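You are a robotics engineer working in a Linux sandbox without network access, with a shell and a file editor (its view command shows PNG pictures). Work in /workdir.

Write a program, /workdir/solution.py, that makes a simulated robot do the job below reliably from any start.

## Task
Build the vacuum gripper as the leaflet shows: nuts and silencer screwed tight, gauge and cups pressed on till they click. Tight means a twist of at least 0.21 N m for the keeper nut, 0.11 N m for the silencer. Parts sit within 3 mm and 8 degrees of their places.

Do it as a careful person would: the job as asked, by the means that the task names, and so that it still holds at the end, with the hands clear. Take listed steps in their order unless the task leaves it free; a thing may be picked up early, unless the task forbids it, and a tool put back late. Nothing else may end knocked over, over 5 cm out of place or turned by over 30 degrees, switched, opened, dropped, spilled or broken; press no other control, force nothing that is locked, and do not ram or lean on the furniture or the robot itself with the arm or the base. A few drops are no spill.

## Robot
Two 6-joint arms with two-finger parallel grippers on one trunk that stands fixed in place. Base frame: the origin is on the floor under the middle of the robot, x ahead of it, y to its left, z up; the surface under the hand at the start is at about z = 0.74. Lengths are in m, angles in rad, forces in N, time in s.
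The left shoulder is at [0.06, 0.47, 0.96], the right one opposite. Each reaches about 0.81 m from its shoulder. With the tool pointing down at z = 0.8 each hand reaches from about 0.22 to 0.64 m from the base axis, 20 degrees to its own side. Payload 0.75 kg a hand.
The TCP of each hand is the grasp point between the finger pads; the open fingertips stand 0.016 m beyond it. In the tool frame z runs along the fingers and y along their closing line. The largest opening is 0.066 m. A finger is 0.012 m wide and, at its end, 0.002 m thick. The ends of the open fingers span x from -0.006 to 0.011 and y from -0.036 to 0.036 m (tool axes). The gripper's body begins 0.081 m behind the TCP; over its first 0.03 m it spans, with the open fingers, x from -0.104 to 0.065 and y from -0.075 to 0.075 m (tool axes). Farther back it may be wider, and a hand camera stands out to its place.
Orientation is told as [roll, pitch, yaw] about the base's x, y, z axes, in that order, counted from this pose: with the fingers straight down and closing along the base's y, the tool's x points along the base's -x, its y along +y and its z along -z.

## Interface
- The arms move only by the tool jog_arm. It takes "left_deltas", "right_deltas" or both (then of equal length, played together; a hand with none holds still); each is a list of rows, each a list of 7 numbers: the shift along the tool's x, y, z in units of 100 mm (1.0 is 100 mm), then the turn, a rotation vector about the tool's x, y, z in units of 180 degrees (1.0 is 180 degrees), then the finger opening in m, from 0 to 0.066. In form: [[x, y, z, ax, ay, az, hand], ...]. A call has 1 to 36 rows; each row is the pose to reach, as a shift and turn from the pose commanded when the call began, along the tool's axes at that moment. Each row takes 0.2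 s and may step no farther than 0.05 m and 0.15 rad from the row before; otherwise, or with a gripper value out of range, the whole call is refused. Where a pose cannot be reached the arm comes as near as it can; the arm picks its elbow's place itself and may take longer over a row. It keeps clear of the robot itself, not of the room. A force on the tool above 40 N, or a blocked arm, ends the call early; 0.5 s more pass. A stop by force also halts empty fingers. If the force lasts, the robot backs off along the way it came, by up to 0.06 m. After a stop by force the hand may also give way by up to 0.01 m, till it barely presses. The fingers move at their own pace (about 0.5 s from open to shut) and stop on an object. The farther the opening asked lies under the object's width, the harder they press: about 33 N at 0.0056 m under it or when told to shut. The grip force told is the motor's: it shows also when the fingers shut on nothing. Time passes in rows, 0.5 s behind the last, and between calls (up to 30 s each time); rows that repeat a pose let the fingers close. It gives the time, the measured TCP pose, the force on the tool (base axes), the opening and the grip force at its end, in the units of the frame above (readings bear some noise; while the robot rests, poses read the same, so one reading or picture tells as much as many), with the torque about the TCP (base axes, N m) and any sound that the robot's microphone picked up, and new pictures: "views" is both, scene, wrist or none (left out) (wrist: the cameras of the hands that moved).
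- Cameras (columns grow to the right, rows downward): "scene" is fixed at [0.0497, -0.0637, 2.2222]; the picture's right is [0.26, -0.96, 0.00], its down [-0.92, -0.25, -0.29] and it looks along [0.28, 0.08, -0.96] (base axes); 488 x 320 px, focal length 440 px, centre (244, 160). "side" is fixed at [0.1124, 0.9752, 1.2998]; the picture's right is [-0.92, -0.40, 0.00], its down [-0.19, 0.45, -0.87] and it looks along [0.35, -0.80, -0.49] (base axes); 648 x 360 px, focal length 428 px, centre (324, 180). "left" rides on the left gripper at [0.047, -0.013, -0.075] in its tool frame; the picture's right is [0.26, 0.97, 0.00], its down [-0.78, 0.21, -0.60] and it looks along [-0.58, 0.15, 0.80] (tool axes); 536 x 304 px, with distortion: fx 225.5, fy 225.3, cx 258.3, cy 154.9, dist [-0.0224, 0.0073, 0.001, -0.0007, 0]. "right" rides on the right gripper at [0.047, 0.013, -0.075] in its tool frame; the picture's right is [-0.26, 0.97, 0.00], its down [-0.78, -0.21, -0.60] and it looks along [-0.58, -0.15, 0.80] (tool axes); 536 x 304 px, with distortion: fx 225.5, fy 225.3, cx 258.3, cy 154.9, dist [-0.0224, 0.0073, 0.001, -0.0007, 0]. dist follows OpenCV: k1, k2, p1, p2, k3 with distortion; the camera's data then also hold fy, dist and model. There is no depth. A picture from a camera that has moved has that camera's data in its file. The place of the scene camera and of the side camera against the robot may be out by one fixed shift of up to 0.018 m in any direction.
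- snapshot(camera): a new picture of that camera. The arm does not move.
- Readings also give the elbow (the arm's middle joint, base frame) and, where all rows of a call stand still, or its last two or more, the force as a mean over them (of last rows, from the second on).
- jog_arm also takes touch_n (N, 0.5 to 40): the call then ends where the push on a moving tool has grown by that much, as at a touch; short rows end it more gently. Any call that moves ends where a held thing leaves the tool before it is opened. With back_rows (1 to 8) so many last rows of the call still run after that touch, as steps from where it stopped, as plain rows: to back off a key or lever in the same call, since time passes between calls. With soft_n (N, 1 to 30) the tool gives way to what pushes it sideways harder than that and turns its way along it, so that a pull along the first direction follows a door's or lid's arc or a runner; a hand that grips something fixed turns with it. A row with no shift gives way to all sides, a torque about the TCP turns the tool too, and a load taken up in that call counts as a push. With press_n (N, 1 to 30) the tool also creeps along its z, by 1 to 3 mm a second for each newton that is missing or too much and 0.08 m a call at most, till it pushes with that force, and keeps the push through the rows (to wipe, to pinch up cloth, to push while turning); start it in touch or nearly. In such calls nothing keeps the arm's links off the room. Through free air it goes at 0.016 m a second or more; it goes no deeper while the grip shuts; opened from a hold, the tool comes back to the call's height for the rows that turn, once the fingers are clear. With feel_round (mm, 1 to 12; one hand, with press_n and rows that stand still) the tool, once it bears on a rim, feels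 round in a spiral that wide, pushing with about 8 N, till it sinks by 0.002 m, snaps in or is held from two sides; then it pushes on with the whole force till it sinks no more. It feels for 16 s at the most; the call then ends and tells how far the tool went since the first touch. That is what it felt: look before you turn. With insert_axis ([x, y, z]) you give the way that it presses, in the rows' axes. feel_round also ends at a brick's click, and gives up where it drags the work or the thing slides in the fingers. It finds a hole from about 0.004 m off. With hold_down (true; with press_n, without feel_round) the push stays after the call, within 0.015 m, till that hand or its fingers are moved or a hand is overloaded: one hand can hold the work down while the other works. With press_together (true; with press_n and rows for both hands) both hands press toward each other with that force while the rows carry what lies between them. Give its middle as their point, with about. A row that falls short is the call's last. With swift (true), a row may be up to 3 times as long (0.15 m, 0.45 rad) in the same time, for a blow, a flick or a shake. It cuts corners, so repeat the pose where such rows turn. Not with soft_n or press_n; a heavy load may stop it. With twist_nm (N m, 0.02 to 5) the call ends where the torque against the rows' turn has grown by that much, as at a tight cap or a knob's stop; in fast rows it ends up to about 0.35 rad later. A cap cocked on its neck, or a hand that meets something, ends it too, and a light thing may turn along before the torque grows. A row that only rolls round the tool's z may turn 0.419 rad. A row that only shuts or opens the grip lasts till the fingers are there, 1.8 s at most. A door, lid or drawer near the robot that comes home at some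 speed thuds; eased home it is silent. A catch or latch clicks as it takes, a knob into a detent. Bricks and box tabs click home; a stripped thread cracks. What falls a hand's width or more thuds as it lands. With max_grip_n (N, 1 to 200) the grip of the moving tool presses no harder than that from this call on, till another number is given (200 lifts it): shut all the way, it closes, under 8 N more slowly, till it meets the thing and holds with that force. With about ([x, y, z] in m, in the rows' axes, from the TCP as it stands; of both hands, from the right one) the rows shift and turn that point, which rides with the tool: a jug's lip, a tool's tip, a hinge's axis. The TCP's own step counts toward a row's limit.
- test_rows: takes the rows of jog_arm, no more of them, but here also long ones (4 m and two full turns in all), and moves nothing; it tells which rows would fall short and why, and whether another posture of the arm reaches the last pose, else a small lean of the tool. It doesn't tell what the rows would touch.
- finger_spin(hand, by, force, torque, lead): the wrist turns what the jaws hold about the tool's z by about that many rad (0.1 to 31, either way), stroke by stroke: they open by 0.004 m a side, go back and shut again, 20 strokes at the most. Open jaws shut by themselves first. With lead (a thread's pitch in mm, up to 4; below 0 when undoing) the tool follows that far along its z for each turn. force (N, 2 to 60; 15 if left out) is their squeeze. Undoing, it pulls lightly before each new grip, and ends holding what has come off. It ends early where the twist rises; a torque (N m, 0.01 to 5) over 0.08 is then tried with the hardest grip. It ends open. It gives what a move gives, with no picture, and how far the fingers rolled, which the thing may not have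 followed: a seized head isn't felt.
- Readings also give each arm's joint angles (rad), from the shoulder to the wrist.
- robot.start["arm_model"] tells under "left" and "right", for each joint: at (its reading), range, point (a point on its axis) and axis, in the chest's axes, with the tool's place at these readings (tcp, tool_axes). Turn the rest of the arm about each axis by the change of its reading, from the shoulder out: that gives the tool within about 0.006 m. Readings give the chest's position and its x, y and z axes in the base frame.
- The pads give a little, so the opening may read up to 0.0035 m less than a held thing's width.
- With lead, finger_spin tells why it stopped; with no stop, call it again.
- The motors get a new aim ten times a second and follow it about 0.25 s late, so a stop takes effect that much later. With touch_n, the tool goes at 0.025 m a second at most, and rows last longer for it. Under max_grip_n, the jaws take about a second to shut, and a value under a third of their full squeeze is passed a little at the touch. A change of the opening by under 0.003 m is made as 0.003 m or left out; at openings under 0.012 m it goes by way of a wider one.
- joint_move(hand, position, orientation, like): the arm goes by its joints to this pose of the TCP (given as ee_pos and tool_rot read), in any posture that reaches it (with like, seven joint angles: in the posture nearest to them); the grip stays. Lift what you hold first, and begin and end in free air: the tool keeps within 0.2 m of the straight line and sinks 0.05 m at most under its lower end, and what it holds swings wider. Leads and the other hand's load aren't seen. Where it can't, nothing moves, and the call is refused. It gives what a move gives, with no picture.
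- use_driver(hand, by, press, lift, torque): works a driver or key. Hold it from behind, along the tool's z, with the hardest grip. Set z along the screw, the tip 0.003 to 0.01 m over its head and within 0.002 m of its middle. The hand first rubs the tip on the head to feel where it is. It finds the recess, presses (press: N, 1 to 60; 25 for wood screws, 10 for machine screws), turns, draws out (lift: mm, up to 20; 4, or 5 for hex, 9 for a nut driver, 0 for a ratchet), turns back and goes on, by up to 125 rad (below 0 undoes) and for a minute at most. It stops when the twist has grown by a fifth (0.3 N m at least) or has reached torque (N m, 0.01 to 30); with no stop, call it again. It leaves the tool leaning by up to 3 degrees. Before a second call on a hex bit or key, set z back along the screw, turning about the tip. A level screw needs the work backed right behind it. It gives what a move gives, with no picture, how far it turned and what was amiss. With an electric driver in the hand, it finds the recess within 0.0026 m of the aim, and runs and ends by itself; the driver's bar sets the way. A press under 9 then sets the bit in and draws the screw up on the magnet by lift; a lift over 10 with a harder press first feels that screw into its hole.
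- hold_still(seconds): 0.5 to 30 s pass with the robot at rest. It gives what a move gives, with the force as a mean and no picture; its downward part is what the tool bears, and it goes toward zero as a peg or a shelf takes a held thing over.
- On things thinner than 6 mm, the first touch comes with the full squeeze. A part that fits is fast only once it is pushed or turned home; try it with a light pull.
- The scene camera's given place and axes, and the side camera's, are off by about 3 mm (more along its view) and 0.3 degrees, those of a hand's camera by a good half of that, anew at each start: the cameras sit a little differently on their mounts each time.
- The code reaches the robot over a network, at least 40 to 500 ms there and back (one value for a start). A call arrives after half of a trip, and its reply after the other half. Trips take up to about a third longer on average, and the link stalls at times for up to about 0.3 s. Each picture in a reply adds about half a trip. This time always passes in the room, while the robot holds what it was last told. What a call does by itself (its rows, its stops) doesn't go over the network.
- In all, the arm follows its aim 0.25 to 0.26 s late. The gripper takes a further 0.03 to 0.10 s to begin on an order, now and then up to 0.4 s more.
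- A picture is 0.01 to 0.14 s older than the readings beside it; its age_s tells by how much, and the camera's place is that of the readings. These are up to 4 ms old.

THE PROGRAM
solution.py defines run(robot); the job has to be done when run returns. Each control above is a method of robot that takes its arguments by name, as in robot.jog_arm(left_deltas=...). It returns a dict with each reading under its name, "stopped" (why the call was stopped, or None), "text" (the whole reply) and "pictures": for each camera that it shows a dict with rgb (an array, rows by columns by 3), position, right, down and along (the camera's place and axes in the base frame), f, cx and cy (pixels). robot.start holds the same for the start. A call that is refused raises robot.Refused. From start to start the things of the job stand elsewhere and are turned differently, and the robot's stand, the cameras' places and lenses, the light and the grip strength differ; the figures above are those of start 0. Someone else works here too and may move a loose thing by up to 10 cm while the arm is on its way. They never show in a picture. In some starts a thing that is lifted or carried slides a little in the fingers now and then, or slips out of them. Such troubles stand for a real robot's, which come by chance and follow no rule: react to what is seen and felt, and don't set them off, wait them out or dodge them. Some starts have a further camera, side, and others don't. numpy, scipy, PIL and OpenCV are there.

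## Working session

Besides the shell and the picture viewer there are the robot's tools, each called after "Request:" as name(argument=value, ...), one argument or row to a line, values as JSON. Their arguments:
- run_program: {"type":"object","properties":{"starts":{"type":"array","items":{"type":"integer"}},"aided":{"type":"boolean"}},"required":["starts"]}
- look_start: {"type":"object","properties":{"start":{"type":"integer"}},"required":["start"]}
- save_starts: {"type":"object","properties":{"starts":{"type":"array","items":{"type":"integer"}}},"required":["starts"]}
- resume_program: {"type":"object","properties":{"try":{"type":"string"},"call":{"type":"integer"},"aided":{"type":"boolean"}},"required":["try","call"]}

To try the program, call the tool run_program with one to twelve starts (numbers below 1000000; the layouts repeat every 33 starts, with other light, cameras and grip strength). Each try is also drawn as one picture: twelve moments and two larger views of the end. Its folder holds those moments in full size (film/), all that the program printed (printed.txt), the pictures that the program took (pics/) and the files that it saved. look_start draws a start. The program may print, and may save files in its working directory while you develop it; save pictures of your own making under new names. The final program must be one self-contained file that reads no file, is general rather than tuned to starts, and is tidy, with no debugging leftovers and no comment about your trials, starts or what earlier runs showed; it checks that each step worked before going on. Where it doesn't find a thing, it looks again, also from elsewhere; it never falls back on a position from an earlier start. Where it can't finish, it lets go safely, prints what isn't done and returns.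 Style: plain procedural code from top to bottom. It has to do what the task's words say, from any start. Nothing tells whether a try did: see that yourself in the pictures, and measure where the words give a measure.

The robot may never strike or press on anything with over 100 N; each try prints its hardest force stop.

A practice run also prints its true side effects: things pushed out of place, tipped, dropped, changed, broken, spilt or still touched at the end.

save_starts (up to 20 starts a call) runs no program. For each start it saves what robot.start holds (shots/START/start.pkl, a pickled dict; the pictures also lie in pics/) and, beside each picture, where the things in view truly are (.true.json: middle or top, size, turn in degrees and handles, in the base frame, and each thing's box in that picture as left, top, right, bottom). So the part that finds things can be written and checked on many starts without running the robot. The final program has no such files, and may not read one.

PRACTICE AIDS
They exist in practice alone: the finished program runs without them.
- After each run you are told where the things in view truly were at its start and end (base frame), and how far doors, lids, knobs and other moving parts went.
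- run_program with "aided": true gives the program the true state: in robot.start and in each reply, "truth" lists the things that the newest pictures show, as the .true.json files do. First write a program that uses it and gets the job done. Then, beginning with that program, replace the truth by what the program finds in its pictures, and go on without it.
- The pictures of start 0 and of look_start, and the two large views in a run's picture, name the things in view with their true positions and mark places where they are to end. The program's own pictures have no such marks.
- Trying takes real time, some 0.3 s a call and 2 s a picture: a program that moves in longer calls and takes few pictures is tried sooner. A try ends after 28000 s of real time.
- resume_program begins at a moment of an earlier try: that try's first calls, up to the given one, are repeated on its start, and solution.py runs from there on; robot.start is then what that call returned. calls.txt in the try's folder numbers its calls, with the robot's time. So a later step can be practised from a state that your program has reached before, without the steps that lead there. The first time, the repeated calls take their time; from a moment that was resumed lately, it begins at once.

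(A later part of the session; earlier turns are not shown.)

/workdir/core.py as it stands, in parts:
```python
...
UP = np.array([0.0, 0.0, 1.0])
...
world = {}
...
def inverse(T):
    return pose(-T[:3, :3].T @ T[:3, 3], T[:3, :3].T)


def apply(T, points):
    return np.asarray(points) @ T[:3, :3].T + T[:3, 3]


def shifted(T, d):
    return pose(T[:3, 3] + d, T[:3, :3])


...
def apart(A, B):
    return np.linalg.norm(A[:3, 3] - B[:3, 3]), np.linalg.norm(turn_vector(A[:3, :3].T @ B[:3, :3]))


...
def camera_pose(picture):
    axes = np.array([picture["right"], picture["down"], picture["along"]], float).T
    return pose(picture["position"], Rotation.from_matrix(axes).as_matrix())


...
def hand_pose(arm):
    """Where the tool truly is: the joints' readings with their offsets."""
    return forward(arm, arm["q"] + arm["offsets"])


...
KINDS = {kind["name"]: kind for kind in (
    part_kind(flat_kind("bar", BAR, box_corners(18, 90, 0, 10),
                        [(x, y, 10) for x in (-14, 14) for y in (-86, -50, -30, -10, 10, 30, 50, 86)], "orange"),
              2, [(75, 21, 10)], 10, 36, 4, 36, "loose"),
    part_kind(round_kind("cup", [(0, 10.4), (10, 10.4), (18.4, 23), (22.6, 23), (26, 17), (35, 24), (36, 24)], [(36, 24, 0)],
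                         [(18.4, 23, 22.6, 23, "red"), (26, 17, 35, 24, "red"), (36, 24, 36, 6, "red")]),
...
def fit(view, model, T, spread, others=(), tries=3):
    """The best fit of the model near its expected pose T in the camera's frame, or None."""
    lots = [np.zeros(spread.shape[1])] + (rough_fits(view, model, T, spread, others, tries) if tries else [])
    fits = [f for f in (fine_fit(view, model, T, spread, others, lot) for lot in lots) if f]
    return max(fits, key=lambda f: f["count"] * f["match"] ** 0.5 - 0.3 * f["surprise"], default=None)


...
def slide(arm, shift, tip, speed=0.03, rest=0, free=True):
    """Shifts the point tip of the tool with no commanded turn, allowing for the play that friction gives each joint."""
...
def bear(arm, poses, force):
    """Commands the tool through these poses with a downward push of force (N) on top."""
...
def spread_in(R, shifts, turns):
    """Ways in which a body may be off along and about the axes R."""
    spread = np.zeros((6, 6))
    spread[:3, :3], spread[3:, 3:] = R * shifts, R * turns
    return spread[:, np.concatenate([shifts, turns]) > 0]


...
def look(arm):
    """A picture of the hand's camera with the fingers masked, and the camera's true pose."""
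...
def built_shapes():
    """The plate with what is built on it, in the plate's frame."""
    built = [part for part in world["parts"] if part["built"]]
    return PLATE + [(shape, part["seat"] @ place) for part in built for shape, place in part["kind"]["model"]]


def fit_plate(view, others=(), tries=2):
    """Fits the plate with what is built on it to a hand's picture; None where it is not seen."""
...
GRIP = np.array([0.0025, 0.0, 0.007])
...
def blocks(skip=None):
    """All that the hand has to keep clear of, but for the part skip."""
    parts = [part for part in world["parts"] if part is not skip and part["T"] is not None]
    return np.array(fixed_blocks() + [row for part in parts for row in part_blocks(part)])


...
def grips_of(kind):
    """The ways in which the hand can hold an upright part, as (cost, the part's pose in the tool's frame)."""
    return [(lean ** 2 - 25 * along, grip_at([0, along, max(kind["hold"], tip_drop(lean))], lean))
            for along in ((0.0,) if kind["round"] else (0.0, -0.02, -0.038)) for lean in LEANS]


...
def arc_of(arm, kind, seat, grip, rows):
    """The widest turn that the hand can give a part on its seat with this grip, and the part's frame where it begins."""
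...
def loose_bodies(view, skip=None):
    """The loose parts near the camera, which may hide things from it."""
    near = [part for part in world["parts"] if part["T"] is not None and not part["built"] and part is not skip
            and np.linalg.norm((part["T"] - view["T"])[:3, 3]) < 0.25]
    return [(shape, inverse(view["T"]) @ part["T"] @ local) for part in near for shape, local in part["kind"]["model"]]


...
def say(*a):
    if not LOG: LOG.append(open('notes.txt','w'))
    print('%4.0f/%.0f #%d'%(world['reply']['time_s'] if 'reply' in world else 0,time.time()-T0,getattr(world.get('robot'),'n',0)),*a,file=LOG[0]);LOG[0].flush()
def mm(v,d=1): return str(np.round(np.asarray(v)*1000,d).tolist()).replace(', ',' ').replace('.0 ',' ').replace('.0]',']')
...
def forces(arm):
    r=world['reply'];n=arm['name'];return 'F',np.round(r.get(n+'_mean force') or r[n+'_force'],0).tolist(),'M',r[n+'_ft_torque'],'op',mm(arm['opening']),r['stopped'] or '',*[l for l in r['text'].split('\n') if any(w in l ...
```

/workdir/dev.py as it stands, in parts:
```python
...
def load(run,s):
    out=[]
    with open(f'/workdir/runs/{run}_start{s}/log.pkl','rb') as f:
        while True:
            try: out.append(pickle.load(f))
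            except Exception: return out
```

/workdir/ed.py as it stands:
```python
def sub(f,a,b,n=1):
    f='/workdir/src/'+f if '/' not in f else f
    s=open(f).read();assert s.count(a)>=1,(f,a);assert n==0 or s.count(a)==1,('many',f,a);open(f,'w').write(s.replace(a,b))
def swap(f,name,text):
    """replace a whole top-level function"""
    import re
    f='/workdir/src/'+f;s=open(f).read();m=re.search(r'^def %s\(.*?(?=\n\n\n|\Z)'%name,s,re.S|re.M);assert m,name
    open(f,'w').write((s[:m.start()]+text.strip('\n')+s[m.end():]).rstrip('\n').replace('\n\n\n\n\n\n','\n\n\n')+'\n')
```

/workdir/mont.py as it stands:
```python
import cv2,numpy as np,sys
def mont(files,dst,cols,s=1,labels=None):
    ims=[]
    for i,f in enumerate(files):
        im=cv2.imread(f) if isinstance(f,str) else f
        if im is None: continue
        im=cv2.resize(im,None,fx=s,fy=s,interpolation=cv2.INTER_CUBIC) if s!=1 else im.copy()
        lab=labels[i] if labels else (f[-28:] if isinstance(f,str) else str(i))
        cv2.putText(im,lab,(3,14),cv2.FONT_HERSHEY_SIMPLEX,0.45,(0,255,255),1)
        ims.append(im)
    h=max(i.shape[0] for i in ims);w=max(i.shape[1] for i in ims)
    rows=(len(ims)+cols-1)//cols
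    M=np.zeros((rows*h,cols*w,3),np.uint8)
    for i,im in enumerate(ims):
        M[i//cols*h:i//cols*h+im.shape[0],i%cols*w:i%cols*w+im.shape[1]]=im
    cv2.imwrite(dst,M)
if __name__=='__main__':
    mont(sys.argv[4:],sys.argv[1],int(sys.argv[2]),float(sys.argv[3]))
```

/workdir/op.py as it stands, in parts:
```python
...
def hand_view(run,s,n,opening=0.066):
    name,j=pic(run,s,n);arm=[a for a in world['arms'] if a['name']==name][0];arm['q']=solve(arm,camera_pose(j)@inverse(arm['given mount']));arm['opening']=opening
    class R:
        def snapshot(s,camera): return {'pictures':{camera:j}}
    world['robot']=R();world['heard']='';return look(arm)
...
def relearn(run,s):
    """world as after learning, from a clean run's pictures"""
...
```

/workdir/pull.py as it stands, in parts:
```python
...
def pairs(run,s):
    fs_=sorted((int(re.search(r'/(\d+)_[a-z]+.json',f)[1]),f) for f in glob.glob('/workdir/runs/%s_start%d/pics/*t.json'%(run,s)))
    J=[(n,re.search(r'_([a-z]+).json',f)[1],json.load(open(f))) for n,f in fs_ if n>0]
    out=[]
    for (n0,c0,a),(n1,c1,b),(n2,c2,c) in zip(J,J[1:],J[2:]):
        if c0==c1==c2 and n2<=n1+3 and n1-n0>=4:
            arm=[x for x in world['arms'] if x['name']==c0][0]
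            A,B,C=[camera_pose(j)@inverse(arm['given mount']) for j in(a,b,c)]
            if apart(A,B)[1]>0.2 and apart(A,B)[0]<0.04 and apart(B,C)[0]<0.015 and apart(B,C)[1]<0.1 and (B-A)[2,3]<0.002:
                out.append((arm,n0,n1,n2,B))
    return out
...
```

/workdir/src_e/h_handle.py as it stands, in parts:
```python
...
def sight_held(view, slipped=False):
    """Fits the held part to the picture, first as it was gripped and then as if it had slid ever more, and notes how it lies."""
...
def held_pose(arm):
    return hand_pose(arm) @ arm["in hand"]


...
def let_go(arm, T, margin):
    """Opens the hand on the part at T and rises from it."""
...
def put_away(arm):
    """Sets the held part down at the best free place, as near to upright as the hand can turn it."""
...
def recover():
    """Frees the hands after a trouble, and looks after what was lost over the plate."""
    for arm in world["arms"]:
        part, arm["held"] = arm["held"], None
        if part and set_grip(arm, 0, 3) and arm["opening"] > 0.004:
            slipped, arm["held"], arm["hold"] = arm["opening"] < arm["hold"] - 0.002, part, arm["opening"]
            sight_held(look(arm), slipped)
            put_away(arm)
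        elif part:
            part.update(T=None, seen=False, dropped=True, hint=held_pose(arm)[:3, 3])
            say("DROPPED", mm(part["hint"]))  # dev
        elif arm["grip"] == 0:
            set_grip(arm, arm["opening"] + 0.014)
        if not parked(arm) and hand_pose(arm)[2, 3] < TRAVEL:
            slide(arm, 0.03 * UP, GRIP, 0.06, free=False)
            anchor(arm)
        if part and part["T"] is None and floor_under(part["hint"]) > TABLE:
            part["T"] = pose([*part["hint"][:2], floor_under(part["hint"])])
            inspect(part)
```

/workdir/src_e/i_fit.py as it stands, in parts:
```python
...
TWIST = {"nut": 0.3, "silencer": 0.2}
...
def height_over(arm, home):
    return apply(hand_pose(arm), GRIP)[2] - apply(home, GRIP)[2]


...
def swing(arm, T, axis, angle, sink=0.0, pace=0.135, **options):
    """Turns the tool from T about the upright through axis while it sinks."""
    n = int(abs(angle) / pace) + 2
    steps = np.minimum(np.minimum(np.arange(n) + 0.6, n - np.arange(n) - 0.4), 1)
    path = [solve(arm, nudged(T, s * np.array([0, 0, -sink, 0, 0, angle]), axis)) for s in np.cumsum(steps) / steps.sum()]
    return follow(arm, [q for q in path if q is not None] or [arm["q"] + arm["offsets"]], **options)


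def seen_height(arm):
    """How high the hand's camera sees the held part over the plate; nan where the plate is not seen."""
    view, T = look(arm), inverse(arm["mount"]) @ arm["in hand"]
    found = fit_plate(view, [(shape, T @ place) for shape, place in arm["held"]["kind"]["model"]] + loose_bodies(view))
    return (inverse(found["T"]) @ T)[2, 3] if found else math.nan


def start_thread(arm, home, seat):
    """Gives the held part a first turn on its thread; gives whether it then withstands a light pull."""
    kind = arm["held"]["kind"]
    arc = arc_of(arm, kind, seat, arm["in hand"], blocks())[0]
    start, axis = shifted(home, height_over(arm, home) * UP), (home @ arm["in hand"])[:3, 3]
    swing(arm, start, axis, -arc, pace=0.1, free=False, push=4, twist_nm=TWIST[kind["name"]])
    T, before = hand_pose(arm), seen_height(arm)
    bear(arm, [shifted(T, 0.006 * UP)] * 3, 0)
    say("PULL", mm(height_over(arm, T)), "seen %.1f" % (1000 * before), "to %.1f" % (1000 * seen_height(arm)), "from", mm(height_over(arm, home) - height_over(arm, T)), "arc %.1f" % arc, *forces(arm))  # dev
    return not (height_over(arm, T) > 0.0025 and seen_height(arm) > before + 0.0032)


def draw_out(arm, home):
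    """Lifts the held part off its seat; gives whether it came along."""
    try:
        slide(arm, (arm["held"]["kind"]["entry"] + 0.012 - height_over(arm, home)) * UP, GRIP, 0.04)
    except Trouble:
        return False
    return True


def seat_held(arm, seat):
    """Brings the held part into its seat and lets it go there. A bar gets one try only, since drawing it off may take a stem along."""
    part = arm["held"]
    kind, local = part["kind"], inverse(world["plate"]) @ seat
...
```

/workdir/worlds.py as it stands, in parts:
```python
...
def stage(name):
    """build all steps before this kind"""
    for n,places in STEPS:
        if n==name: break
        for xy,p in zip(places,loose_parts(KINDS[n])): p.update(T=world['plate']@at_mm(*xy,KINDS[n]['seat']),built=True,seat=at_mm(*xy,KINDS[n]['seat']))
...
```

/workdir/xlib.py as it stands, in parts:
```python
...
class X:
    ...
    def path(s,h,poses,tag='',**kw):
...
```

```bash
cd /workdir && cat ed.py && cat > /tmp/e1.py <<'EOF'
import sys; sys.path.insert(0,'/workdir')
from ed import *
swap('i_fit.py','seen_height','''def plate_in_camera(arm, guess=None):
    """The plate's pose in the camera of a hand that holds a part, or None. With a guess of it the arm's readings are left aside,
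    for the plate lies loose and goes along with a part that is fast on it."""
    view, T = look(arm), inverse(arm["mount"]) @ arm["in hand"]
    others = [(shape, T @ place) for shape, place in arm["held"]["kind"]["model"]] + loose_bodies(view)
    found = fit_plate(view, others) if guess is None else {"T": guess}
    if found:
        spread = spread_in(found["T"][:3, :3], [0.002, 0.002, 0.003], [0.015, 0.015, 0.01])
        spread[:3] += np.cross(spread[3:].T, (found["T"] - T)[:3, 3]).T
        found = fit(view, built_shapes(), found["T"], spread, others, 0 if guess is None else 3)
    return found["T"] if found and found["match"] > 0.5 else None


def rise_seen(arm, before):
    """How far the held part is seen to have risen off the plate, which had the pose before in the camera; nan where it is not seen."""
    after = None if before is None else plate_in_camera(arm, before)
    say("RISE", after is not None and mm(((inverse(after) - inverse(before)) @ inverse(arm["mount"]) @ arm["in hand"])[2, 3]))  # dev
    return math.nan if after is None else ((inverse(after) - inverse(before)) @ inverse(arm["mount"]) @ arm["in hand"])[2, 3]
''')
swap('i_fit.py','start_thread','''def start_thread(arm, home, seat):
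    """Gives the held part a first turn on its thread; gives whether it then withstands a light pull."""
    part, kind = arm["held"], arm["held"]["kind"]
    arc = arc_of(arm, kind, seat, arm["in hand"], blocks())[0]
    start, axis, part["fast"] = shifted(home, height_over(arm, home) * UP), (home @ arm["in hand"])[:3, 3], True
    swing(arm, start, axis, -arc, pace=0.1, free=False, push=4, twist_nm=TWIST[kind["name"]])
    T, before = hand_pose(arm), plate_in_camera(arm)
    bear(arm, [shifted(T, 0.006 * UP)] * 3, 0)
    say("PULL", mm(height_over(arm, T)), "from", mm(height_over(arm, home) - height_over(arm, T)), "arc %.1f" % arc, *forces(arm))  # dev
    part["fast"] = not (height_over(arm, T) > 0.0025 and rise_seen(arm, before) > 0.003)
    return part["fast"]
''')
swap('i_fit.py','draw_out','''def draw_out(arm, home):
    """Lifts the held part off its seat; gives whether it came off. Where the plate comes along instead, it is set back."""
    before, lift = plate_in_camera(arm), max(0.01, arm["held"]["kind"]["entry"] + 0.012 - height_over(arm, home))
    try:
        slide(arm, lift * UP, GRIP, 0.04)
    except Trouble:
        return False
    if rise_seen(arm, before) < 0.003:
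        slide(arm, -lift * UP, GRIP, 0.02, rest=1, free=False)
        return False
    return True
''')
sub('h_handle.py','''            sight_held(look(arm), slipped)
            put_away(arm)
''','''            sight_held(look(arm), slipped)
            let_go(arm, held_pose(arm), 0.008) if part["fast"] else put_away(arm)
''')
sub('h_handle.py','"""Frees the hands after a trouble, and looks after what was lost over the plate."""','"""Frees the hands after a trouble, and looks after what was lost over the plate. What may be fast on the plate is left there."""')
EOF
python /tmp/e1.py && python build.py && diff -r src src_e | grep -c '^[<>]'
cat > lift.py <<'EOF'
"""false alarms of the draw-out check: pairs of line-up pictures, taken in reverse"""
from pull import *
def lineups(run,s):
    relearn(run,s);core.say=lambda *a:None
    for p in world['parts']:p['T']=None
    fs_=sorted((int(re.search(r'/(\d+)_[a-z]+.json',f)[1]),f) for f in glob.glob('/workdir/runs/%s_start%d/pics/*t.json'%(run,s)))
    J=[(n,re.search(r'_([a-z]+).json',f)[1],json.load(open(f))) for n,f in fs_ if n>0]
    done=set()
    for (n0,c0,a),(n1,c1,b) in zip(J,J[1:]):
        if c0!=c1 or n1-n0>3: continue
        arm=[x for x in world['arms'] if x['name']==c0][0]
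        A,B=[camera_pose(j)@inverse(arm['given mount']) for j in(a,b)]
        L=apply(inverse(world['plate']),B[:3,3])
        if not(0.007<(A-B)[2,3]<0.013 and apart(A,B)[1]<0.04 and abs(L[0])<0.06 and abs(L[1])<0.14): continue
        names=['cartridge','silencer'] if L[1]<-0.1 else ['gauge'] if L[1]>0.1 else ['nut'] if abs(L[1])<0.03 else ['cup'] if L[2]>0.07 and n0>800 else ['filter']
        name=names[-1] if n0>500 else names[0];kind=KINDS[name]
        if name in done: continue
        for p in world['parts']:p.update(T=None,built=False)
        stage(name)
        for x in world['arms']:x['held']=None
        arm['held']=[p for p in world['parts'] if p['kind'] is kind][0]
        op=kind['width']-0.001;best=None;v=hand_view(run,s,n1,op)
        for c,g in grips_of(kind):
            arm['in hand']=g;f=sight_held(v)
            if f and (not best or f['match']>best[0]):best=f['match'],arm['in hand']
        if not best or best[0]<0.55: continue
        arm['in hand']=best[1];hand_view(run,s,n1,op);before=plate_in_camera(arm);hand_view(run,s,n0,op);done.add(name)
        print(run,s,n0,name,'read %.1f seen %.1f'%(1000*(A-B)[2,3],1000*rise_seen(arm,before)),before is not None,flush=True)
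for a in sys.argv[1:]:
    run,s=a.split(':');lineups(run,int(s))
EOF
(timeout 500 python lift.py 040:{524..529} > v/p1.txt & timeout 500 python lift.py 040:{530..535} > v/p2.txt; wait); cat v/p1.txt v/p2.txt
```

```text
def sub(f,a,b,n=1):
    f='/workdir/src/'+f if '/' not in f else f
    s=open(f).read();assert s.count(a)>=1,(f,a);assert n==0 or s.count(a)==1,('many',f,a);open(f,'w').write(s.replace(a,b))
def swap(f,name,text):
    """replace a whole top-level function"""
    import re
    f='/workdir/src/'+f;s=open(f).read();m=re.search(r'^def %s\(.*?(?=\n\n\n|\Z)'%name,s,re.S|re.M);assert m,name
    open(f,'w').write((s[:m.start()]+text.strip('\n')+s[m.end():]).rstrip('\n').replace('\n\n\n\n\n\n','\n\n\n')+'\n')
44
040 524 112 filter read 11.9 seen 12.1 True
040 524 558 nut read 11.0 seen 10.5 True
040 524 903 cup read 12.1 seen 11.8 True
040 525 238 filter read 11.6 seen 11.9 True
040 526 136 filter read 7.3 seen 7.1 True
040 526 682 nut read 11.2 seen 11.1 True
040 526 762 gauge read 10.3 seen 10.3 True
040 526 873 cup read 11.2 seen 10.6 True
040 527 148 filter read 12.9 seen 10.8 True
040 527 661 nut read 8.2 seen 8.2 True
040 527 877 gauge read 12.8 seen 12.1 True
040 527 1049 cup read 7.8 seen 7.7 True
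040 528 193 filter read 10.6 seen 10.4 True
040 528 704 nut read 12.9 seen 12.9 True
040 528 922 silencer read 10.9 seen 10.7 True
040 528 1015 cup read 11.7 seen 9.8 True
040 529 45 cartridge read 11.2 seen 11.3 True
040 529 128 filter read 9.3 seen 9.4 True
040 529 720 nut read 11.2 seen 11.0 True
040 529 833 silencer read 8.6 seen 8.4 True
040 529 929 cup read 12.3 seen 11.4 True
040 530 54 cartridge read 10.6 seen 10.9 True
040 530 111 filter read 7.2 seen 7.1 True
040 530 590 nut read 9.9 seen 9.8 True
040 530 799 gauge read 11.8 seen 11.5 True
040 530 911 cup read 9.8 seen 9.0 True
040 531 148 filter read 8.0 seen 7.9 True
040 531 676 nut read 7.4 seen 7.4 True
040 531 934 silencer read 10.2 seen 10.5 True
040 531 1012 cup read 8.7 seen 8.5 True
040 532 80 cartridge read 11.4 seen 10.9 True
040 532 856 gauge read 11.3 seen 11.0 True
040 533 195 filter read 9.0 seen 8.6 True
040 533 622 nut read 11.8 seen 11.7 True
040 533 941 cup read 11.2 seen 9.7 True
040 534 234 filter read 12.1 seen 10.0 True
040 534 737 gauge read 10.6 seen 10.6 True
040 534 864 cup read 8.6 seen 8.0 True
040 535 174 filter read 11.9 seen 12.1 True
040 535 524 nut read 8.0 seen nan False
040 535 1003 cup read 9.9 seen 9.6 True
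```

```bash
cd /workdir && ls runs/040_start524/film; for s in 525 528 535; do echo $s; cat runs/040_start$s/printed.txt; done
```

```text
00_0s.png
01_58s.png
02_103s.png
03_176s.png
04_272s.png
05_407s.png
06_587s.png
07_730s.png
08_903s.png
09_1144s.png
10_1357s.png
11_1607s.png
525
Trying again: the fingers did not close on the gauge.
The vacuum gripper is built.
528
Trying again: the fingers did not close on the gauge.
Trying again: the cup slipped.
The vacuum gripper is built.
535
Trying again: the fingers did not close on the gauge.
The vacuum gripper is built.
```

```bash
cd /workdir && python mont.py v/m.png 3 1 runs/040_start5{24,25,26,27,28,29,30,31,33,34,35}/film/11_*.png; python -c "
import cv2;print(cv2.imread('v/m.png').shape, cv2.imread('runs/040_start524/film.png').shape)"; for s in 525 528 535; do ls runs/040_start$s/pics | grep png | awk -F_ '$1>690 && $1<960' | sort -n | tr '\n' ' ' | sed 's/.png//g; s/_right/R/g; s/_left/L/g'; echo; done
```

```text
(1600, 1920, 3) (1000, 1280, 3)
691L 698L 700L 703L 705L 707L 709L 711L 713L 718L 724L 729L 735L 740L 746L 751L 757L 761R 763R 765R 767R 770R 773R 775R 777R 779R 781R 783R 792R 796R 799L 801L 803L 805L 809L 812L 815L 818L 823L 826L 829L 832L 838L 844L 848_scene 850L 852L 854L 856L 858L 860L 862L 867_scene 869L 871L 873L 875L 878L 880L 882L 884L 886L 888L 900L 903_scene 905L 907L 909L 912L 914L 916L 918L 930L 934L 937R 939R 941R 948R 953R 958R 
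691L 693L 695L 697L 699L 702L 704L 706L 708L 710L 719L 723L 725L 727L 729L 734L 740L 745L 751L 756L 761L 767L 773L 777R 779R 781R 784R 786R 788R 790R 798R 802R 806L 808L 810L 812L 815L 818L 821L 825L 828L 831L 834L 838L 843L 849L 853_scene 855L 857L 859L 861L 863L 868_scene 870L 872L 874L 876L 879L 881L 883L 885L 887L 889L 891L 893L 906L 909_scene 911L 913L 915L 917L 920L 922L 924L 926L 928L 930L 932L 934L 936L 938L 940L 947L 951L 954R 957R 959R 
692L 699L 706L 710R 712R 714R 717R 719R 721R 723R 725R 727R 733R 737R 741L 743L 745L 747L 752L 758L 763L 769L 774L 779L 784L 793L 799L 803_scene 805L 807L 809L 811L 813L 818_scene 820L 822L 824L 827L 829L 831L 833L 850L 863L 866_scene 868L 870L 872L 875L 877L 882L 885R 887R 889R 892R 894R 896R 898R 900R 902R 904R 906R 908R 919R 923R 925R 927R 929R 934R 939R 945R 952R 958R 
```

View /workdir/v/m.png

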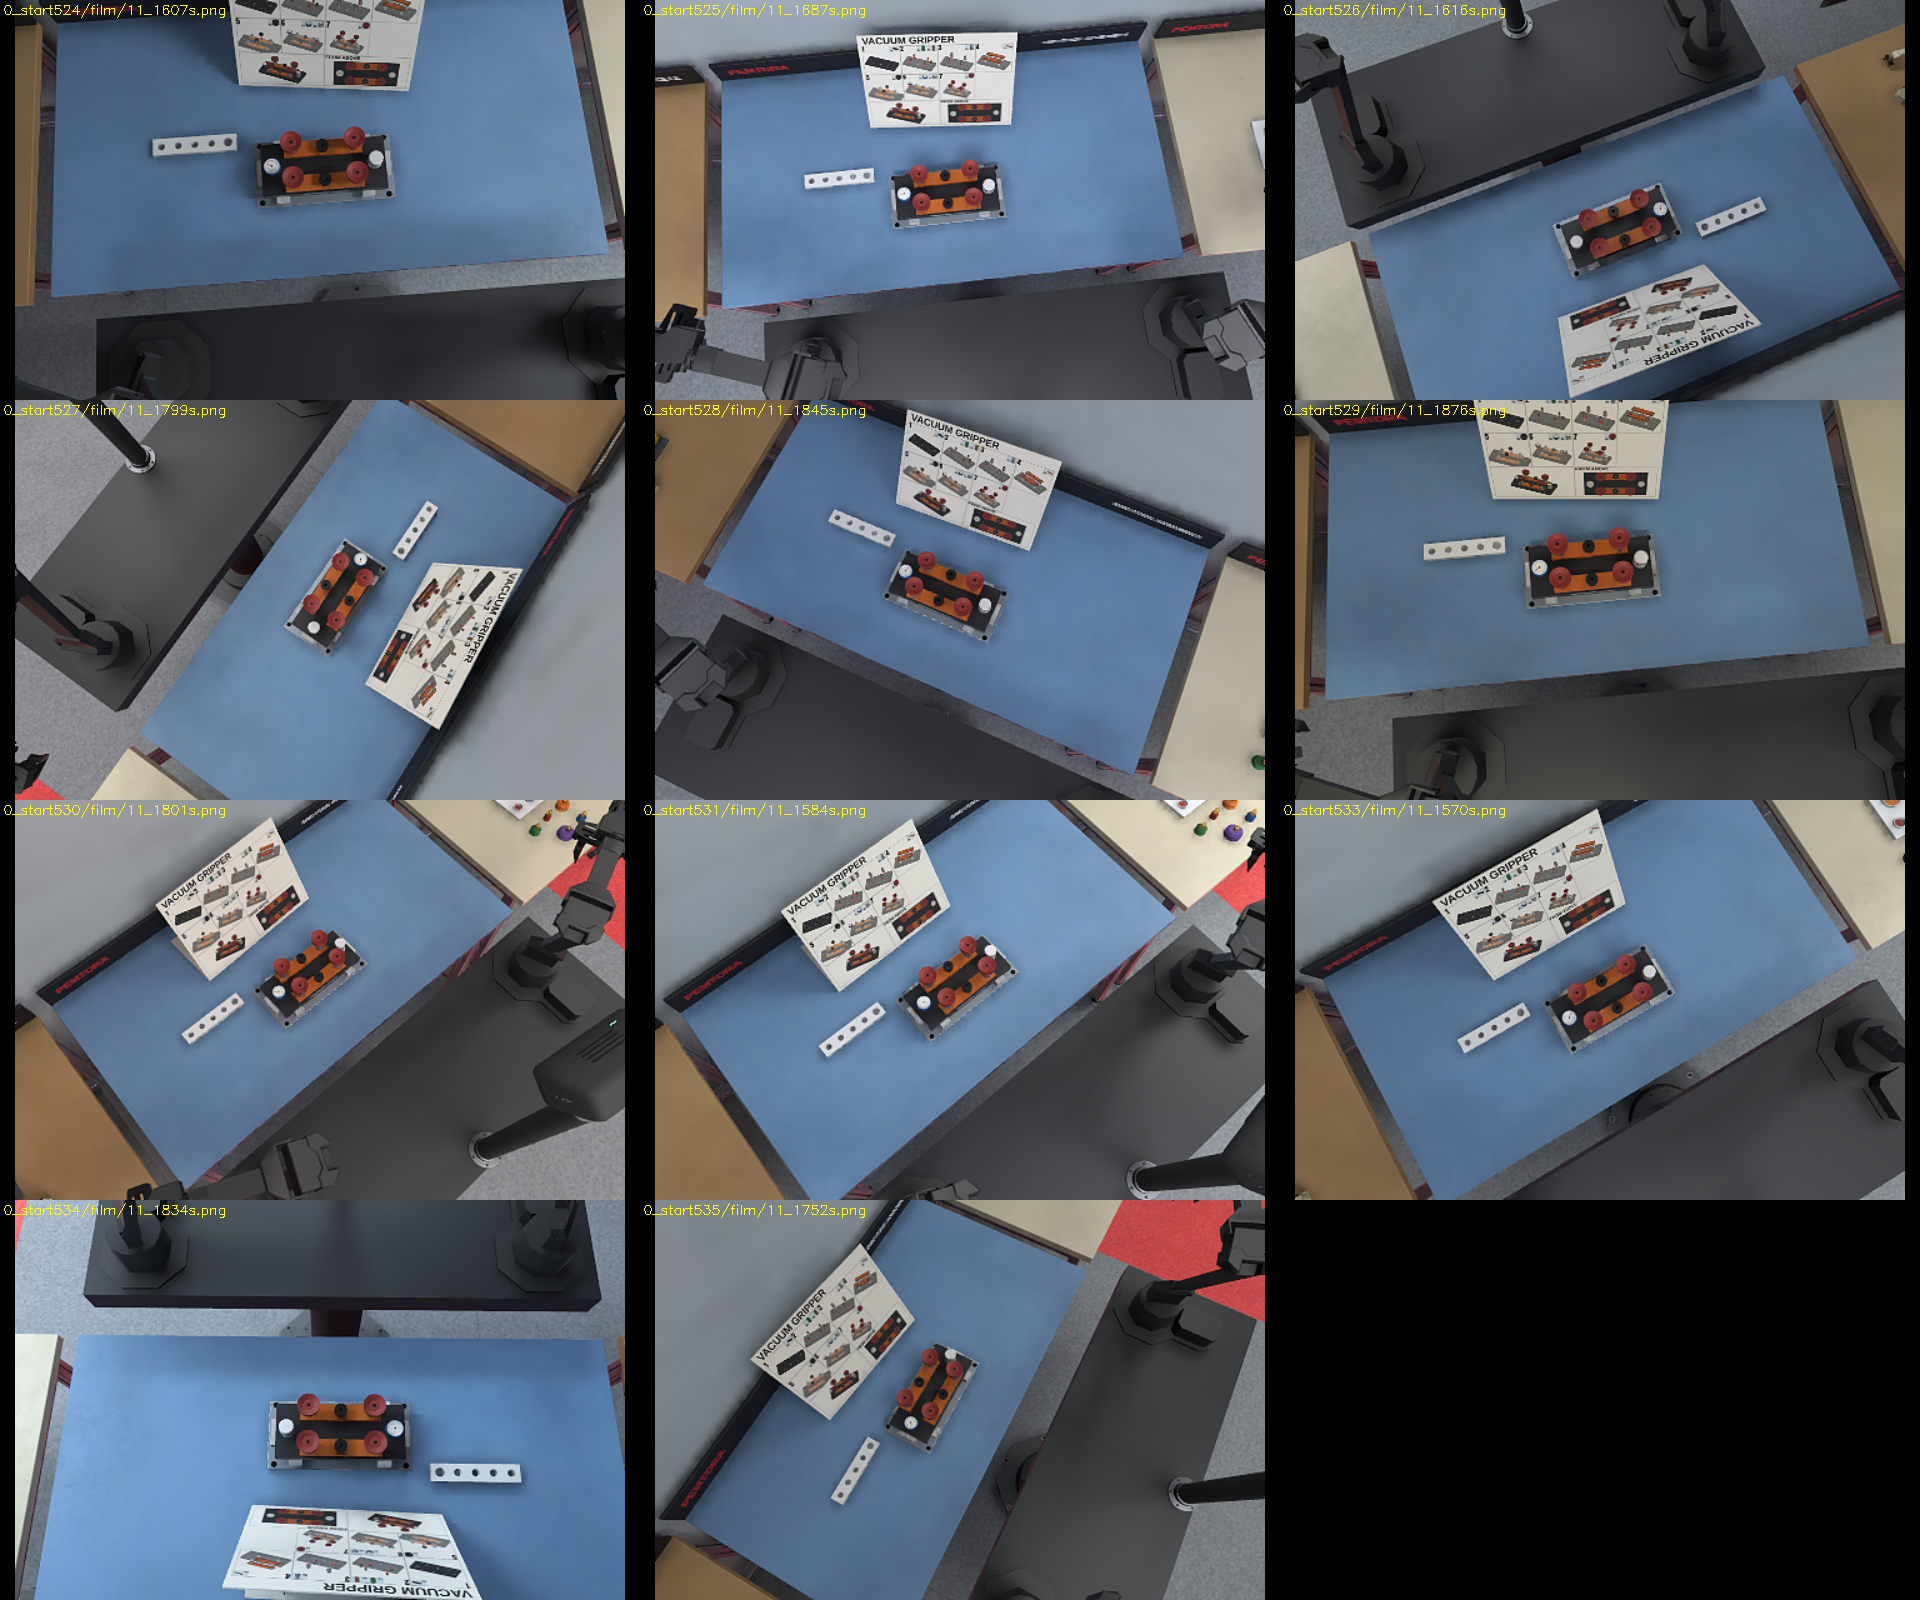

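```bash
cd /workdir && python mont.py v/m.png 4 0.9 runs/040_start525/pics/{854,858,862,875}_left.png runs/040_start528/pics/{857,861,863,876}_left.png runs/040_start535/pics/{807,811,813,824}_left.png; grep -n "def opening_for" -A12 src/f_plan.py; grep -n "def span" -A22 src/f_plan.py;  grep -n "def grips_of" -A22 src/f_plan.py; grep -h -B3 "did not close on the gauge" runs/*/notes.txt | cut -c1-150 | tail -40
```

```text
150:def opening_for(kind, grip):
151-    return min(OPEN, span(kind, grip) + 0.02 + 0.012 * skew_of(grip))
152-
153-
154-def alike(arm, kind, T):
155-    """The frames that give the same part as T does, with their x level."""
156-    if not kind["round"]:
157-        return [T, T @ pose(np.zeros(3), about_z(math.pi))]
158-    if abs(T[2, 2]) > 0.95:
159-        stand = np.eye(3) if T[2, 2] > 0 else DOWN
160-        return [pose(T[:3, 3], about_z(bearing(arm, T[:3, 3]) + a) @ stand) for a in np.radians(np.arange(-270, 90, 10))]
161-    x = unit(np.cross(UP, T[:3, 2]))
162-    frames = [pose(T[:3, 3], np.column_stack([s * x, np.cross(T[:3, 2], s * x), T[:3, 2]])) for s in (1, -1)]
140:def span(kind, grip):
141-    """How wide a part is between the fingers."""
142-    return kind["height"] if by_its_ends(grip) else kind["width"]
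143-
144-
145-def skew_of(grip):
146-    """The sine of the angle by which a part lies askew between the fingers."""
147-    return min(abs(grip[1, 2]), math.hypot(grip[0, 2], grip[2, 2]))
148-
149-
150-def opening_for(kind, grip):
151-    return min(OPEN, span(kind, grip) + 0.02 + 0.012 * skew_of(grip))
152-
153-
154-def alike(arm, kind, T):
155-    """The frames that give the same part as T does, with their x level."""
156-    if not kind["round"]:
157-        return [T, T @ pose(np.zeros(3), about_z(math.pi))]
158-    if abs(T[2, 2]) > 0.95:
159-        stand = np.eye(3) if T[2, 2] > 0 else DOWN
160-        return [pose(T[:3, 3], about_z(bearing(arm, T[:3, 3]) + a) @ stand) for a in np.radians(np.arange(-270, 90, 10))]
161-    x = unit(np.cross(UP, T[:3, 2]))
162-    frames = [pose(T[:3, 3], np.column_stack([s * x, np.cross(T[:3, 2], s * x), T[:3, 2]])) for s in (1, -1)]
107:def grips_of(kind):
108-    """The ways in which the hand can hold an upright part, as (cost, the part's pose in the tool's frame)."""
109-    return [(lean ** 2 - 25 * along, grip_at([0, along, max(kind["hold"], tip_drop(lean))], lean))
110-            for along in ((0.0,) if kind["round"] else (0.0, -0.02, -0.038)) for lean in LEANS]
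111-
112-
113-def fetch_grips(kind):
114-    """Grips that will do only to fetch a part from a tight place: by its very top, or with the hand leaning back."""
115-    tops = [(cost + lean ** 2, grip_at([0, 0, min(kind["height"], 0.04) + over], lean)) for cost, over in ((1.0, 0.001), (3.0, 0.004))
116-            for lean in np.radians([*range(0, 35, 5), *np.arange(35, 56, 2.5)])]
117-    backs = [(1.0 + lean ** 2, grip_at([0, 0, max(kind["hold"], tip_drop(lean))], -lean)) for lean in LEANS[2:8]]
118-    return tops + backs if kind["round"] else []
119-
120-
121-def side_grips(kind):
122-    """The ways in which the hand can hold a part that lies, or that it is to lay down or turn over: across it, or by its ends."""
123-    if not kind["round"]:
124-        return grips_of(kind)
125-    grips, hold = [], min(kind["hold"], kind["height"] - 0.005)
126-    for lean in np.radians([35, 40, 45, 50, 55, 70, 90, 110, 125, 130, 135, 140, 145, 160, 180]):
127-        over = max(0.0, tip_drop(lean - math.pi / 2) - kind["width"] / 2)
128-        along = min(hold, kind["height"] - tip_drop(math.pi - lean)) if lean > 2 else hold
129-        along = kind["height"] / 2 if kind["even"] and abs(math.cos(lean)) < 0.5 else along
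--
1562/3403 #836 approach gauge miss [0 0.4 -1] turn 6.0 off [9.9 -2.5 5.6]
1564/3405 #837 closed 28.8
1564/3405 #837 GONE gauge [739 369 759]
1564/3405 #837 TROUBLE the fingers did not close on the gauge
--
1269/2765 #711 approach gauge miss [1 -0.2 0.4] turn 21.0 off [2 0.4 -1.3]
1272/2768 #712 closed 32.0
1272/2768 #712 GONE gauge [288 408 752]
1272/2768 #712 TROUBLE the fingers did not close on the gauge
--
1238/3268 #728 approach gauge miss [-0.8 0.5 -0.4] turn 29.0 off [1.4 -2.6 1.9]
1240/3271 #729 closed 32.4
1240/3271 #729 GONE gauge [355 222 756]
1240/3271 #729 TROUBLE the fingers did not close on the gauge
--
1206/3477 #755 approach gauge miss [0.9 -0.5 0.1] turn 15.0 off [8.3 -1.6 -0.5]
1208/3479 #756 closed 32.0
1208/3479 #756 GONE gauge [380 232 753]
1208/3479 #756 TROUBLE the fingers did not close on the gauge
--
1534/3892 #743 approach gauge miss [-0.3 -0.3 -0.2] turn 6.0 off [8.8 4.1 -0.2]
1536/3894 #744 closed 31.5
1536/3894 #744 GONE gauge [636 368 754]
1536/3894 #744 TROUBLE the fingers did not close on the gauge
--
1405/3383 #741 approach gauge miss [-1.3 1.2 -0] turn 8.0 off [-2.2 -1.4 -0.2]
1409/3387 #743 closed 31.9
1409/3387 #743 GONE gauge [288 409 754]
1409/3387 #743 TROUBLE the fingers did not close on the gauge
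--
 468/709 #230 approach gauge miss [-0.5 -0.3 0.2] turn 22.0 off [0.4 -1.7 0.8]
 471/712 #231 closed 32.5
 471/712 #231 GONE gauge [348 226 755]
 471/712 #231 TROUBLE in topple the fingers did not close on the gauge
--
 569/783 #264 approach gauge miss [-0.1 -0.2 0.4] turn 12.0 off [-10.2 -5.6 7.4]
 571/786 #265 closed 28.7
 571/786 #265 GONE gauge [340 220 761]
 571/786 #265 TROUBLE in topple the fingers did not close on the gauge
```

View /workdir/v/m.png

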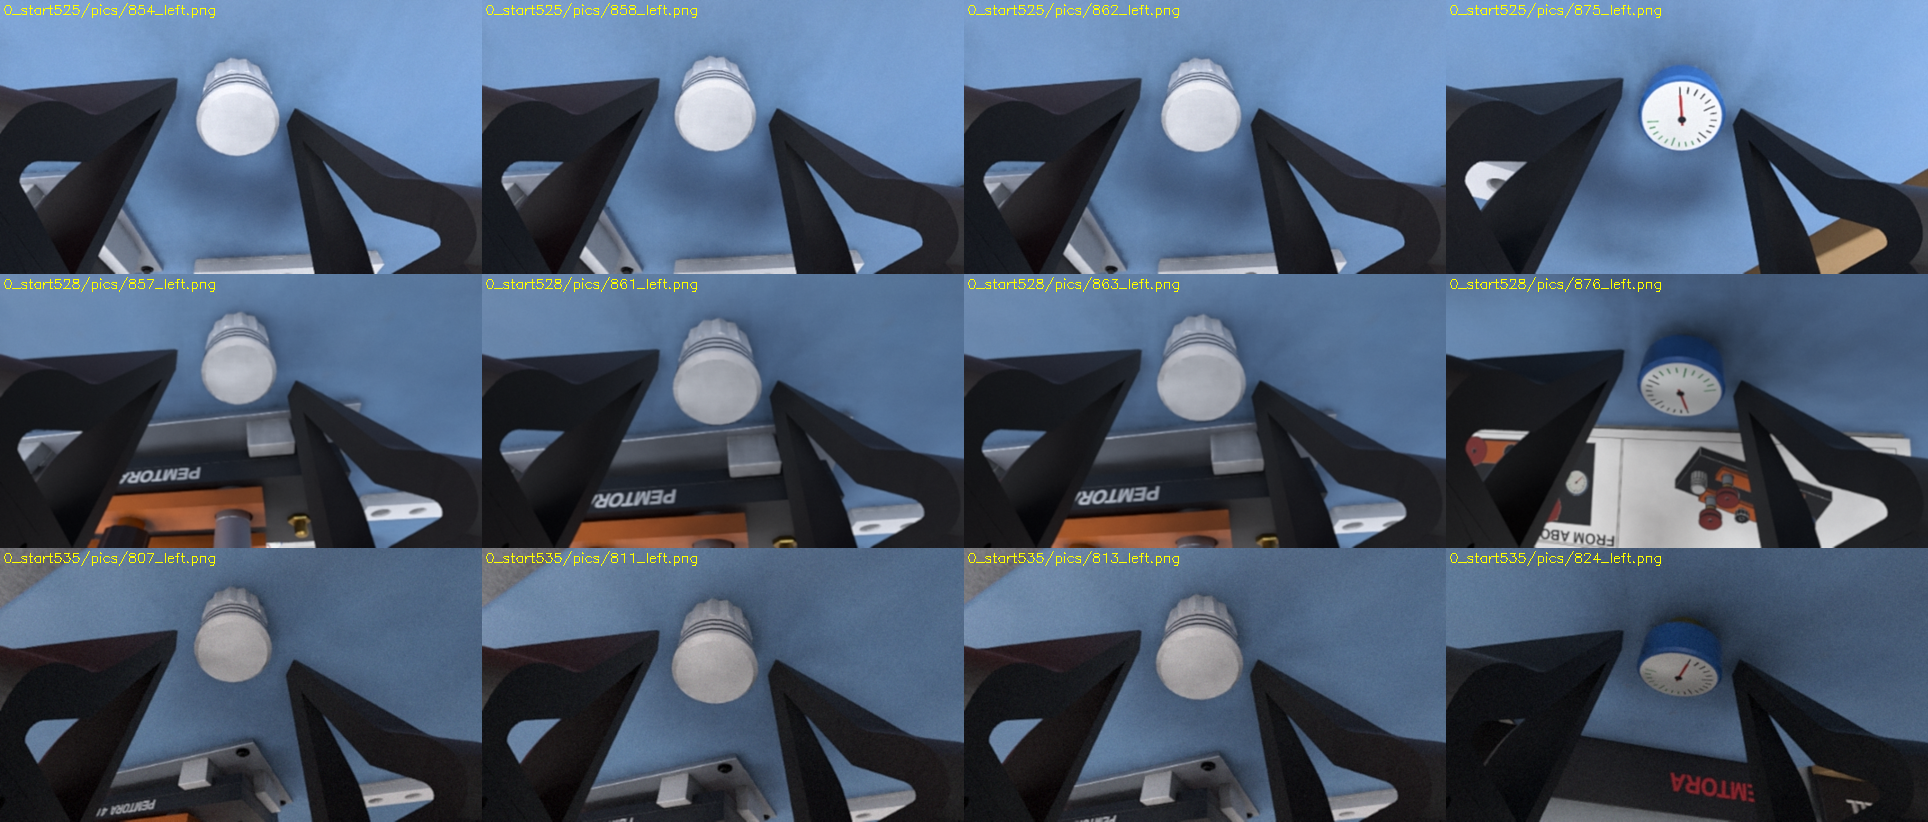

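```bash
cd /workdir && cat redo.py; cat dev.py | head -80
```

```text
"""goes on from a half-built state of an earlier try"""
from dev import *
import traceback
def run(robot,s=507,done=10,**kw):
    R=Logged(robot,**kw);now=R.hold_still(seconds=0.5);R.start=pickle.load(open('/workdir/shots/%d/start.pkl'%s,'rb'))
    arm0,scene0=core.make_arm,core.survey_scene
    def make_arm(name,start):
        arm=arm0(name,start);arm['q']=np.array(now[name+'_joint angles'])[JOINTS];anchor(arm);return arm
    def survey_scene(view):
        if not world['handled']:
            for kind,local in open_seats()[:done]:
                loose_parts(kind)[0].update(T=world['plate']@local,seat=local,built=True,seen=True,hint=(world['plate']@local)[:3,3],fast=True);world['handled'].add(kind['name'])
        scene0(view)
    core.make_arm,core.survey_scene=make_arm,survey_scene
    try: core.run(R)
    except Enough: print('cut')
    except Exception as e: say(traceback.format_exc());print('CRASH',repr(e))
    print('built',sum(p['built'] for p in world['parts']))
"""development helpers: logging robot"""
from core import *
import core,pickle,time
class Enough(BaseException): pass
class Logged:
    def __init__(s,robot,sim=1e9,real=1e9,built=99):
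        s.r=robot;s.start=robot.start;s.Refused=robot.Refused;s.f=open('log.pkl','wb');s.n=0;s.tag='';s.put('start',{},robot.start);s.lim=sim,real,built;s.t0=time.time();s.last=robot.start;s.t=0
    def put(s,name,kw,r):
        st={a['name']:dict({k:np.copy(a[k]) for k in('command','way','offsets','mount')},held=a['held'] and a['held']['kind']['name'],inhand=a.get('in hand')) for a in world.get('arms',[])}
        parts=[(p['kind']['name'],p['T'],p['seen'],p['built'],p.get('fast')) for p in world.get('parts',[])]
        pickle.dump(dict(n=s.n,call=name,kw=kw,r=r,tag=s.tag,arms=st,plate=world.get('plate'),parts=parts,errors=world.get('errors'),guess=world.get('plate guess'),doubt=world.get('doubt') if name=='snapshot' else None),s.f);s.f.flush();s.n+=1
    def __getattr__(s,name):
        def call(**kw):
            if s.t>s.lim[0] or time.time()-s.t0>s.lim[1] or sum(p['built'] for p in world.get('parts',[]))>=s.lim[2]: raise Enough
            r=getattr(s.r,name)(**kw);s.put(name,kw,r);s.last=r;s.t=r.get('time_s',s.t);return r
        return call
def dev_run(robot,**kw):
    R=Logged(robot,**kw)
    try: core.run(R)
    except Enough: print('cut')
    except Exception as e:
        import traceback;say(traceback.format_exc());print('CRASH',repr(e),traceback.extract_tb(e.__traceback__)[-1].name)
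    print('built',sum(p['built'] for p in world.get('parts',[])),'sim %.0f real %.0f calls %d'%(R.t,time.time()-R.t0,R.n))
def load(run,s):
    out=[]
    with open(f'/workdir/runs/{run}_start{s}/log.pkl','rb') as f:
        while True:
            try: out.append(pickle.load(f))
            except Exception: return out
```

```bash
cd /workdir && cat > /tmp/e2.py <<'EOF'
import sys; sys.path.insert(0,'/workdir')
from ed import *
swap('i_fit.py','draw_out','''def draw_out(arm, home):
    """Lifts the held part off its seat; gives whether it came off. Where the plate begins to come along, it is set back."""
    before, height = plate_in_camera(arm), height_over(arm, home)
    try:
        slide(arm, 0.01 * UP, GRIP, 0.04)
        if rise_seen(arm, before) < 0.003:
            slide(arm, (height - height_over(arm, home)) * UP, GRIP, 0.02, rest=1, free=False)
            return False
        slide(arm, max(0.001, arm["held"]["kind"]["entry"] + 0.012 - height_over(arm, home)) * UP, GRIP, 0.04)
    except Trouble:
        return False
    return True
''')
EOF
python /tmp/e2.py && python build.py && ls runs/040_start532/pics | grep -E "^(8[6-9]|90).*png" | tr '\n' ' '; sed -n 825,850p runs/040_start532/calls.txt
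cat > solution.py <<'EOF'
import sys
sys.path.insert(0,'/workdir')
import redo, core
def run(robot):
    real=core.start_thread
    def misjudged(arm,home,seat):
        core.say('TRUE VERDICT',real(arm,home,seat));arm['held']['fast']=False
        core.start_thread=real
        return False
    core.start_thread=misjudged
    redo.run(robot,s=532,done=14,built=16)
EOF
```

```text
860_left.png 862_left.png 864_left.png 877_left.png 880_scene.png 882_left.png 884_left.png 886_left.png 888_left.png 890_left.png 893_left.png 895_left.png 900_left.png 903_right.png 905_right.png 907_right.png 909_right.png 825 1495.0 s snapshot
826 1497.8 s jog_arm
827 1498.1 s snapshot
828 1500.5 s jog_arm
829 1500.9 s snapshot
830 1502.7 s jog_arm
831 1502.9 s snapshot
832 1504.8 s jog_arm
833 1505.1 s snapshot
834 1507.5 s jog_arm
835 1508.9 s jog_arm
836 1509.2 s snapshot
837 1515.1 s jog_arm
838 1515.4 s snapshot
839 1517.7 s jog_arm
840 1519.3 s jog_arm
841 1520.5 s jog_arm
842 1521.9 s jog_arm
843 1522.2 s snapshot
844 1531.5 s jog_arm
845 1538.4 s jog_arm
846 1538.7 s snapshot
847 1541.5 s jog_arm
848 1541.8 s snapshot
849 1544.2 s jog_arm
850 1544.5 s snapshot
```

Request:
save_starts(
  starts=[532],
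)

```text
shots/532: start.pkl, pics/000_scene.true.json, pics/000_right.true.json, pics/000_left.true.json, pics/000_side.true.json
```

Request:
resume_program(
  try="040_start532",
  call=825,
)

```text
start 532: the program ran to its end; ended at 1876 s after 173 calls; force stops 1, the hardest at 40 N; side effects: none; picture: runs/042_start532/film.png
truly, at the start (base frame, m): bronze filter middle [0.374, 0.07, 0.755], turned 49.0 degrees; cup stem middle [0.45, 0.368, 0.765], turned -172.0 degrees; cup stem middle [0.51, 0.449, 0.765], turned -121.0 degrees; bronze filter middle [0.331, 0.186, 0.755], turned 26.0 degrees; cup stem middle [0.609, -0.005, 0.765], turned 114.0 degrees; bronze filter middle [0.282, 0.147, 0.755], turned 94.0 degrees; cup stem middle [0.293, 0.075, 0.765], turned -118.0 degrees; keeper bar middle [0.435, -0.431, 0.745], turned 116.0 degrees; keeper bar middle [0.339, -0.349, 0.745], turned 94.0 degrees; ejector cartridge middle [0.413, 0.233, 0.756], turned -60.0 degrees; bellows cup middle [0.494, -0.271, 0.758], turned 166.0 degrees; bellows cup middle [0.667, -0.378, 0.758], turned 129.0 degrees; bellows cup middle [0.603, -0.095, 0.758], turned 57.0 degrees; bellows cup middle [0.304, -0.101, 0.758], turned 1.0 degrees; keeper nut middle [0.587, -0.309, 0.75], turned 5.0 degrees; keeper nut middle [0.555, -0.432, 0.75], turned 141.0 degrees
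truly, at the end (base frame, m): bronze filter middle [0.445, -0.07, 0.787], turned 58.0 degrees; cup stem middle [0.444, 0.07, 0.811], turned 147.0 degrees; cup stem middle [0.445, -0.07, 0.811], turned 73.0 degrees; bronze filter middle [0.444, 0.07, 0.787], turned 29.0 degrees; cup stem middle [0.525, -0.07, 0.811], turned -72.0 degrees; bronze filter middle [0.525, -0.07, 0.787], turned 73.0 degrees; cup stem middle [0.525, 0.07, 0.811], turned -57.0 degrees; keeper bar middle [0.524, 0.0, 0.795], turned 90.0 degrees; keeper bar middle [0.445, 0.0, 0.795], turned -90.0 degrees; ejector cartridge middle [0.485, -0.119, 0.788], turned 49.0 degrees; bellows cup middle [0.494, -0.271, 0.758], turned 166.0 degrees; bellows cup middle [0.667, -0.378, 0.758], turned 129.0 degrees; bellows cup middle [0.564, -0.5, 0.758], turned -53.0 degrees; bellows cup middle [0.525, 0.07, 0.844], turned 32.0 degrees; keeper nut middle [0.525, 0.0, 0.81], turned 41.0 degrees; keeper nut middle [0.445, 0.0, 0.81], turned 171.0 degrees
cut
built 16
```

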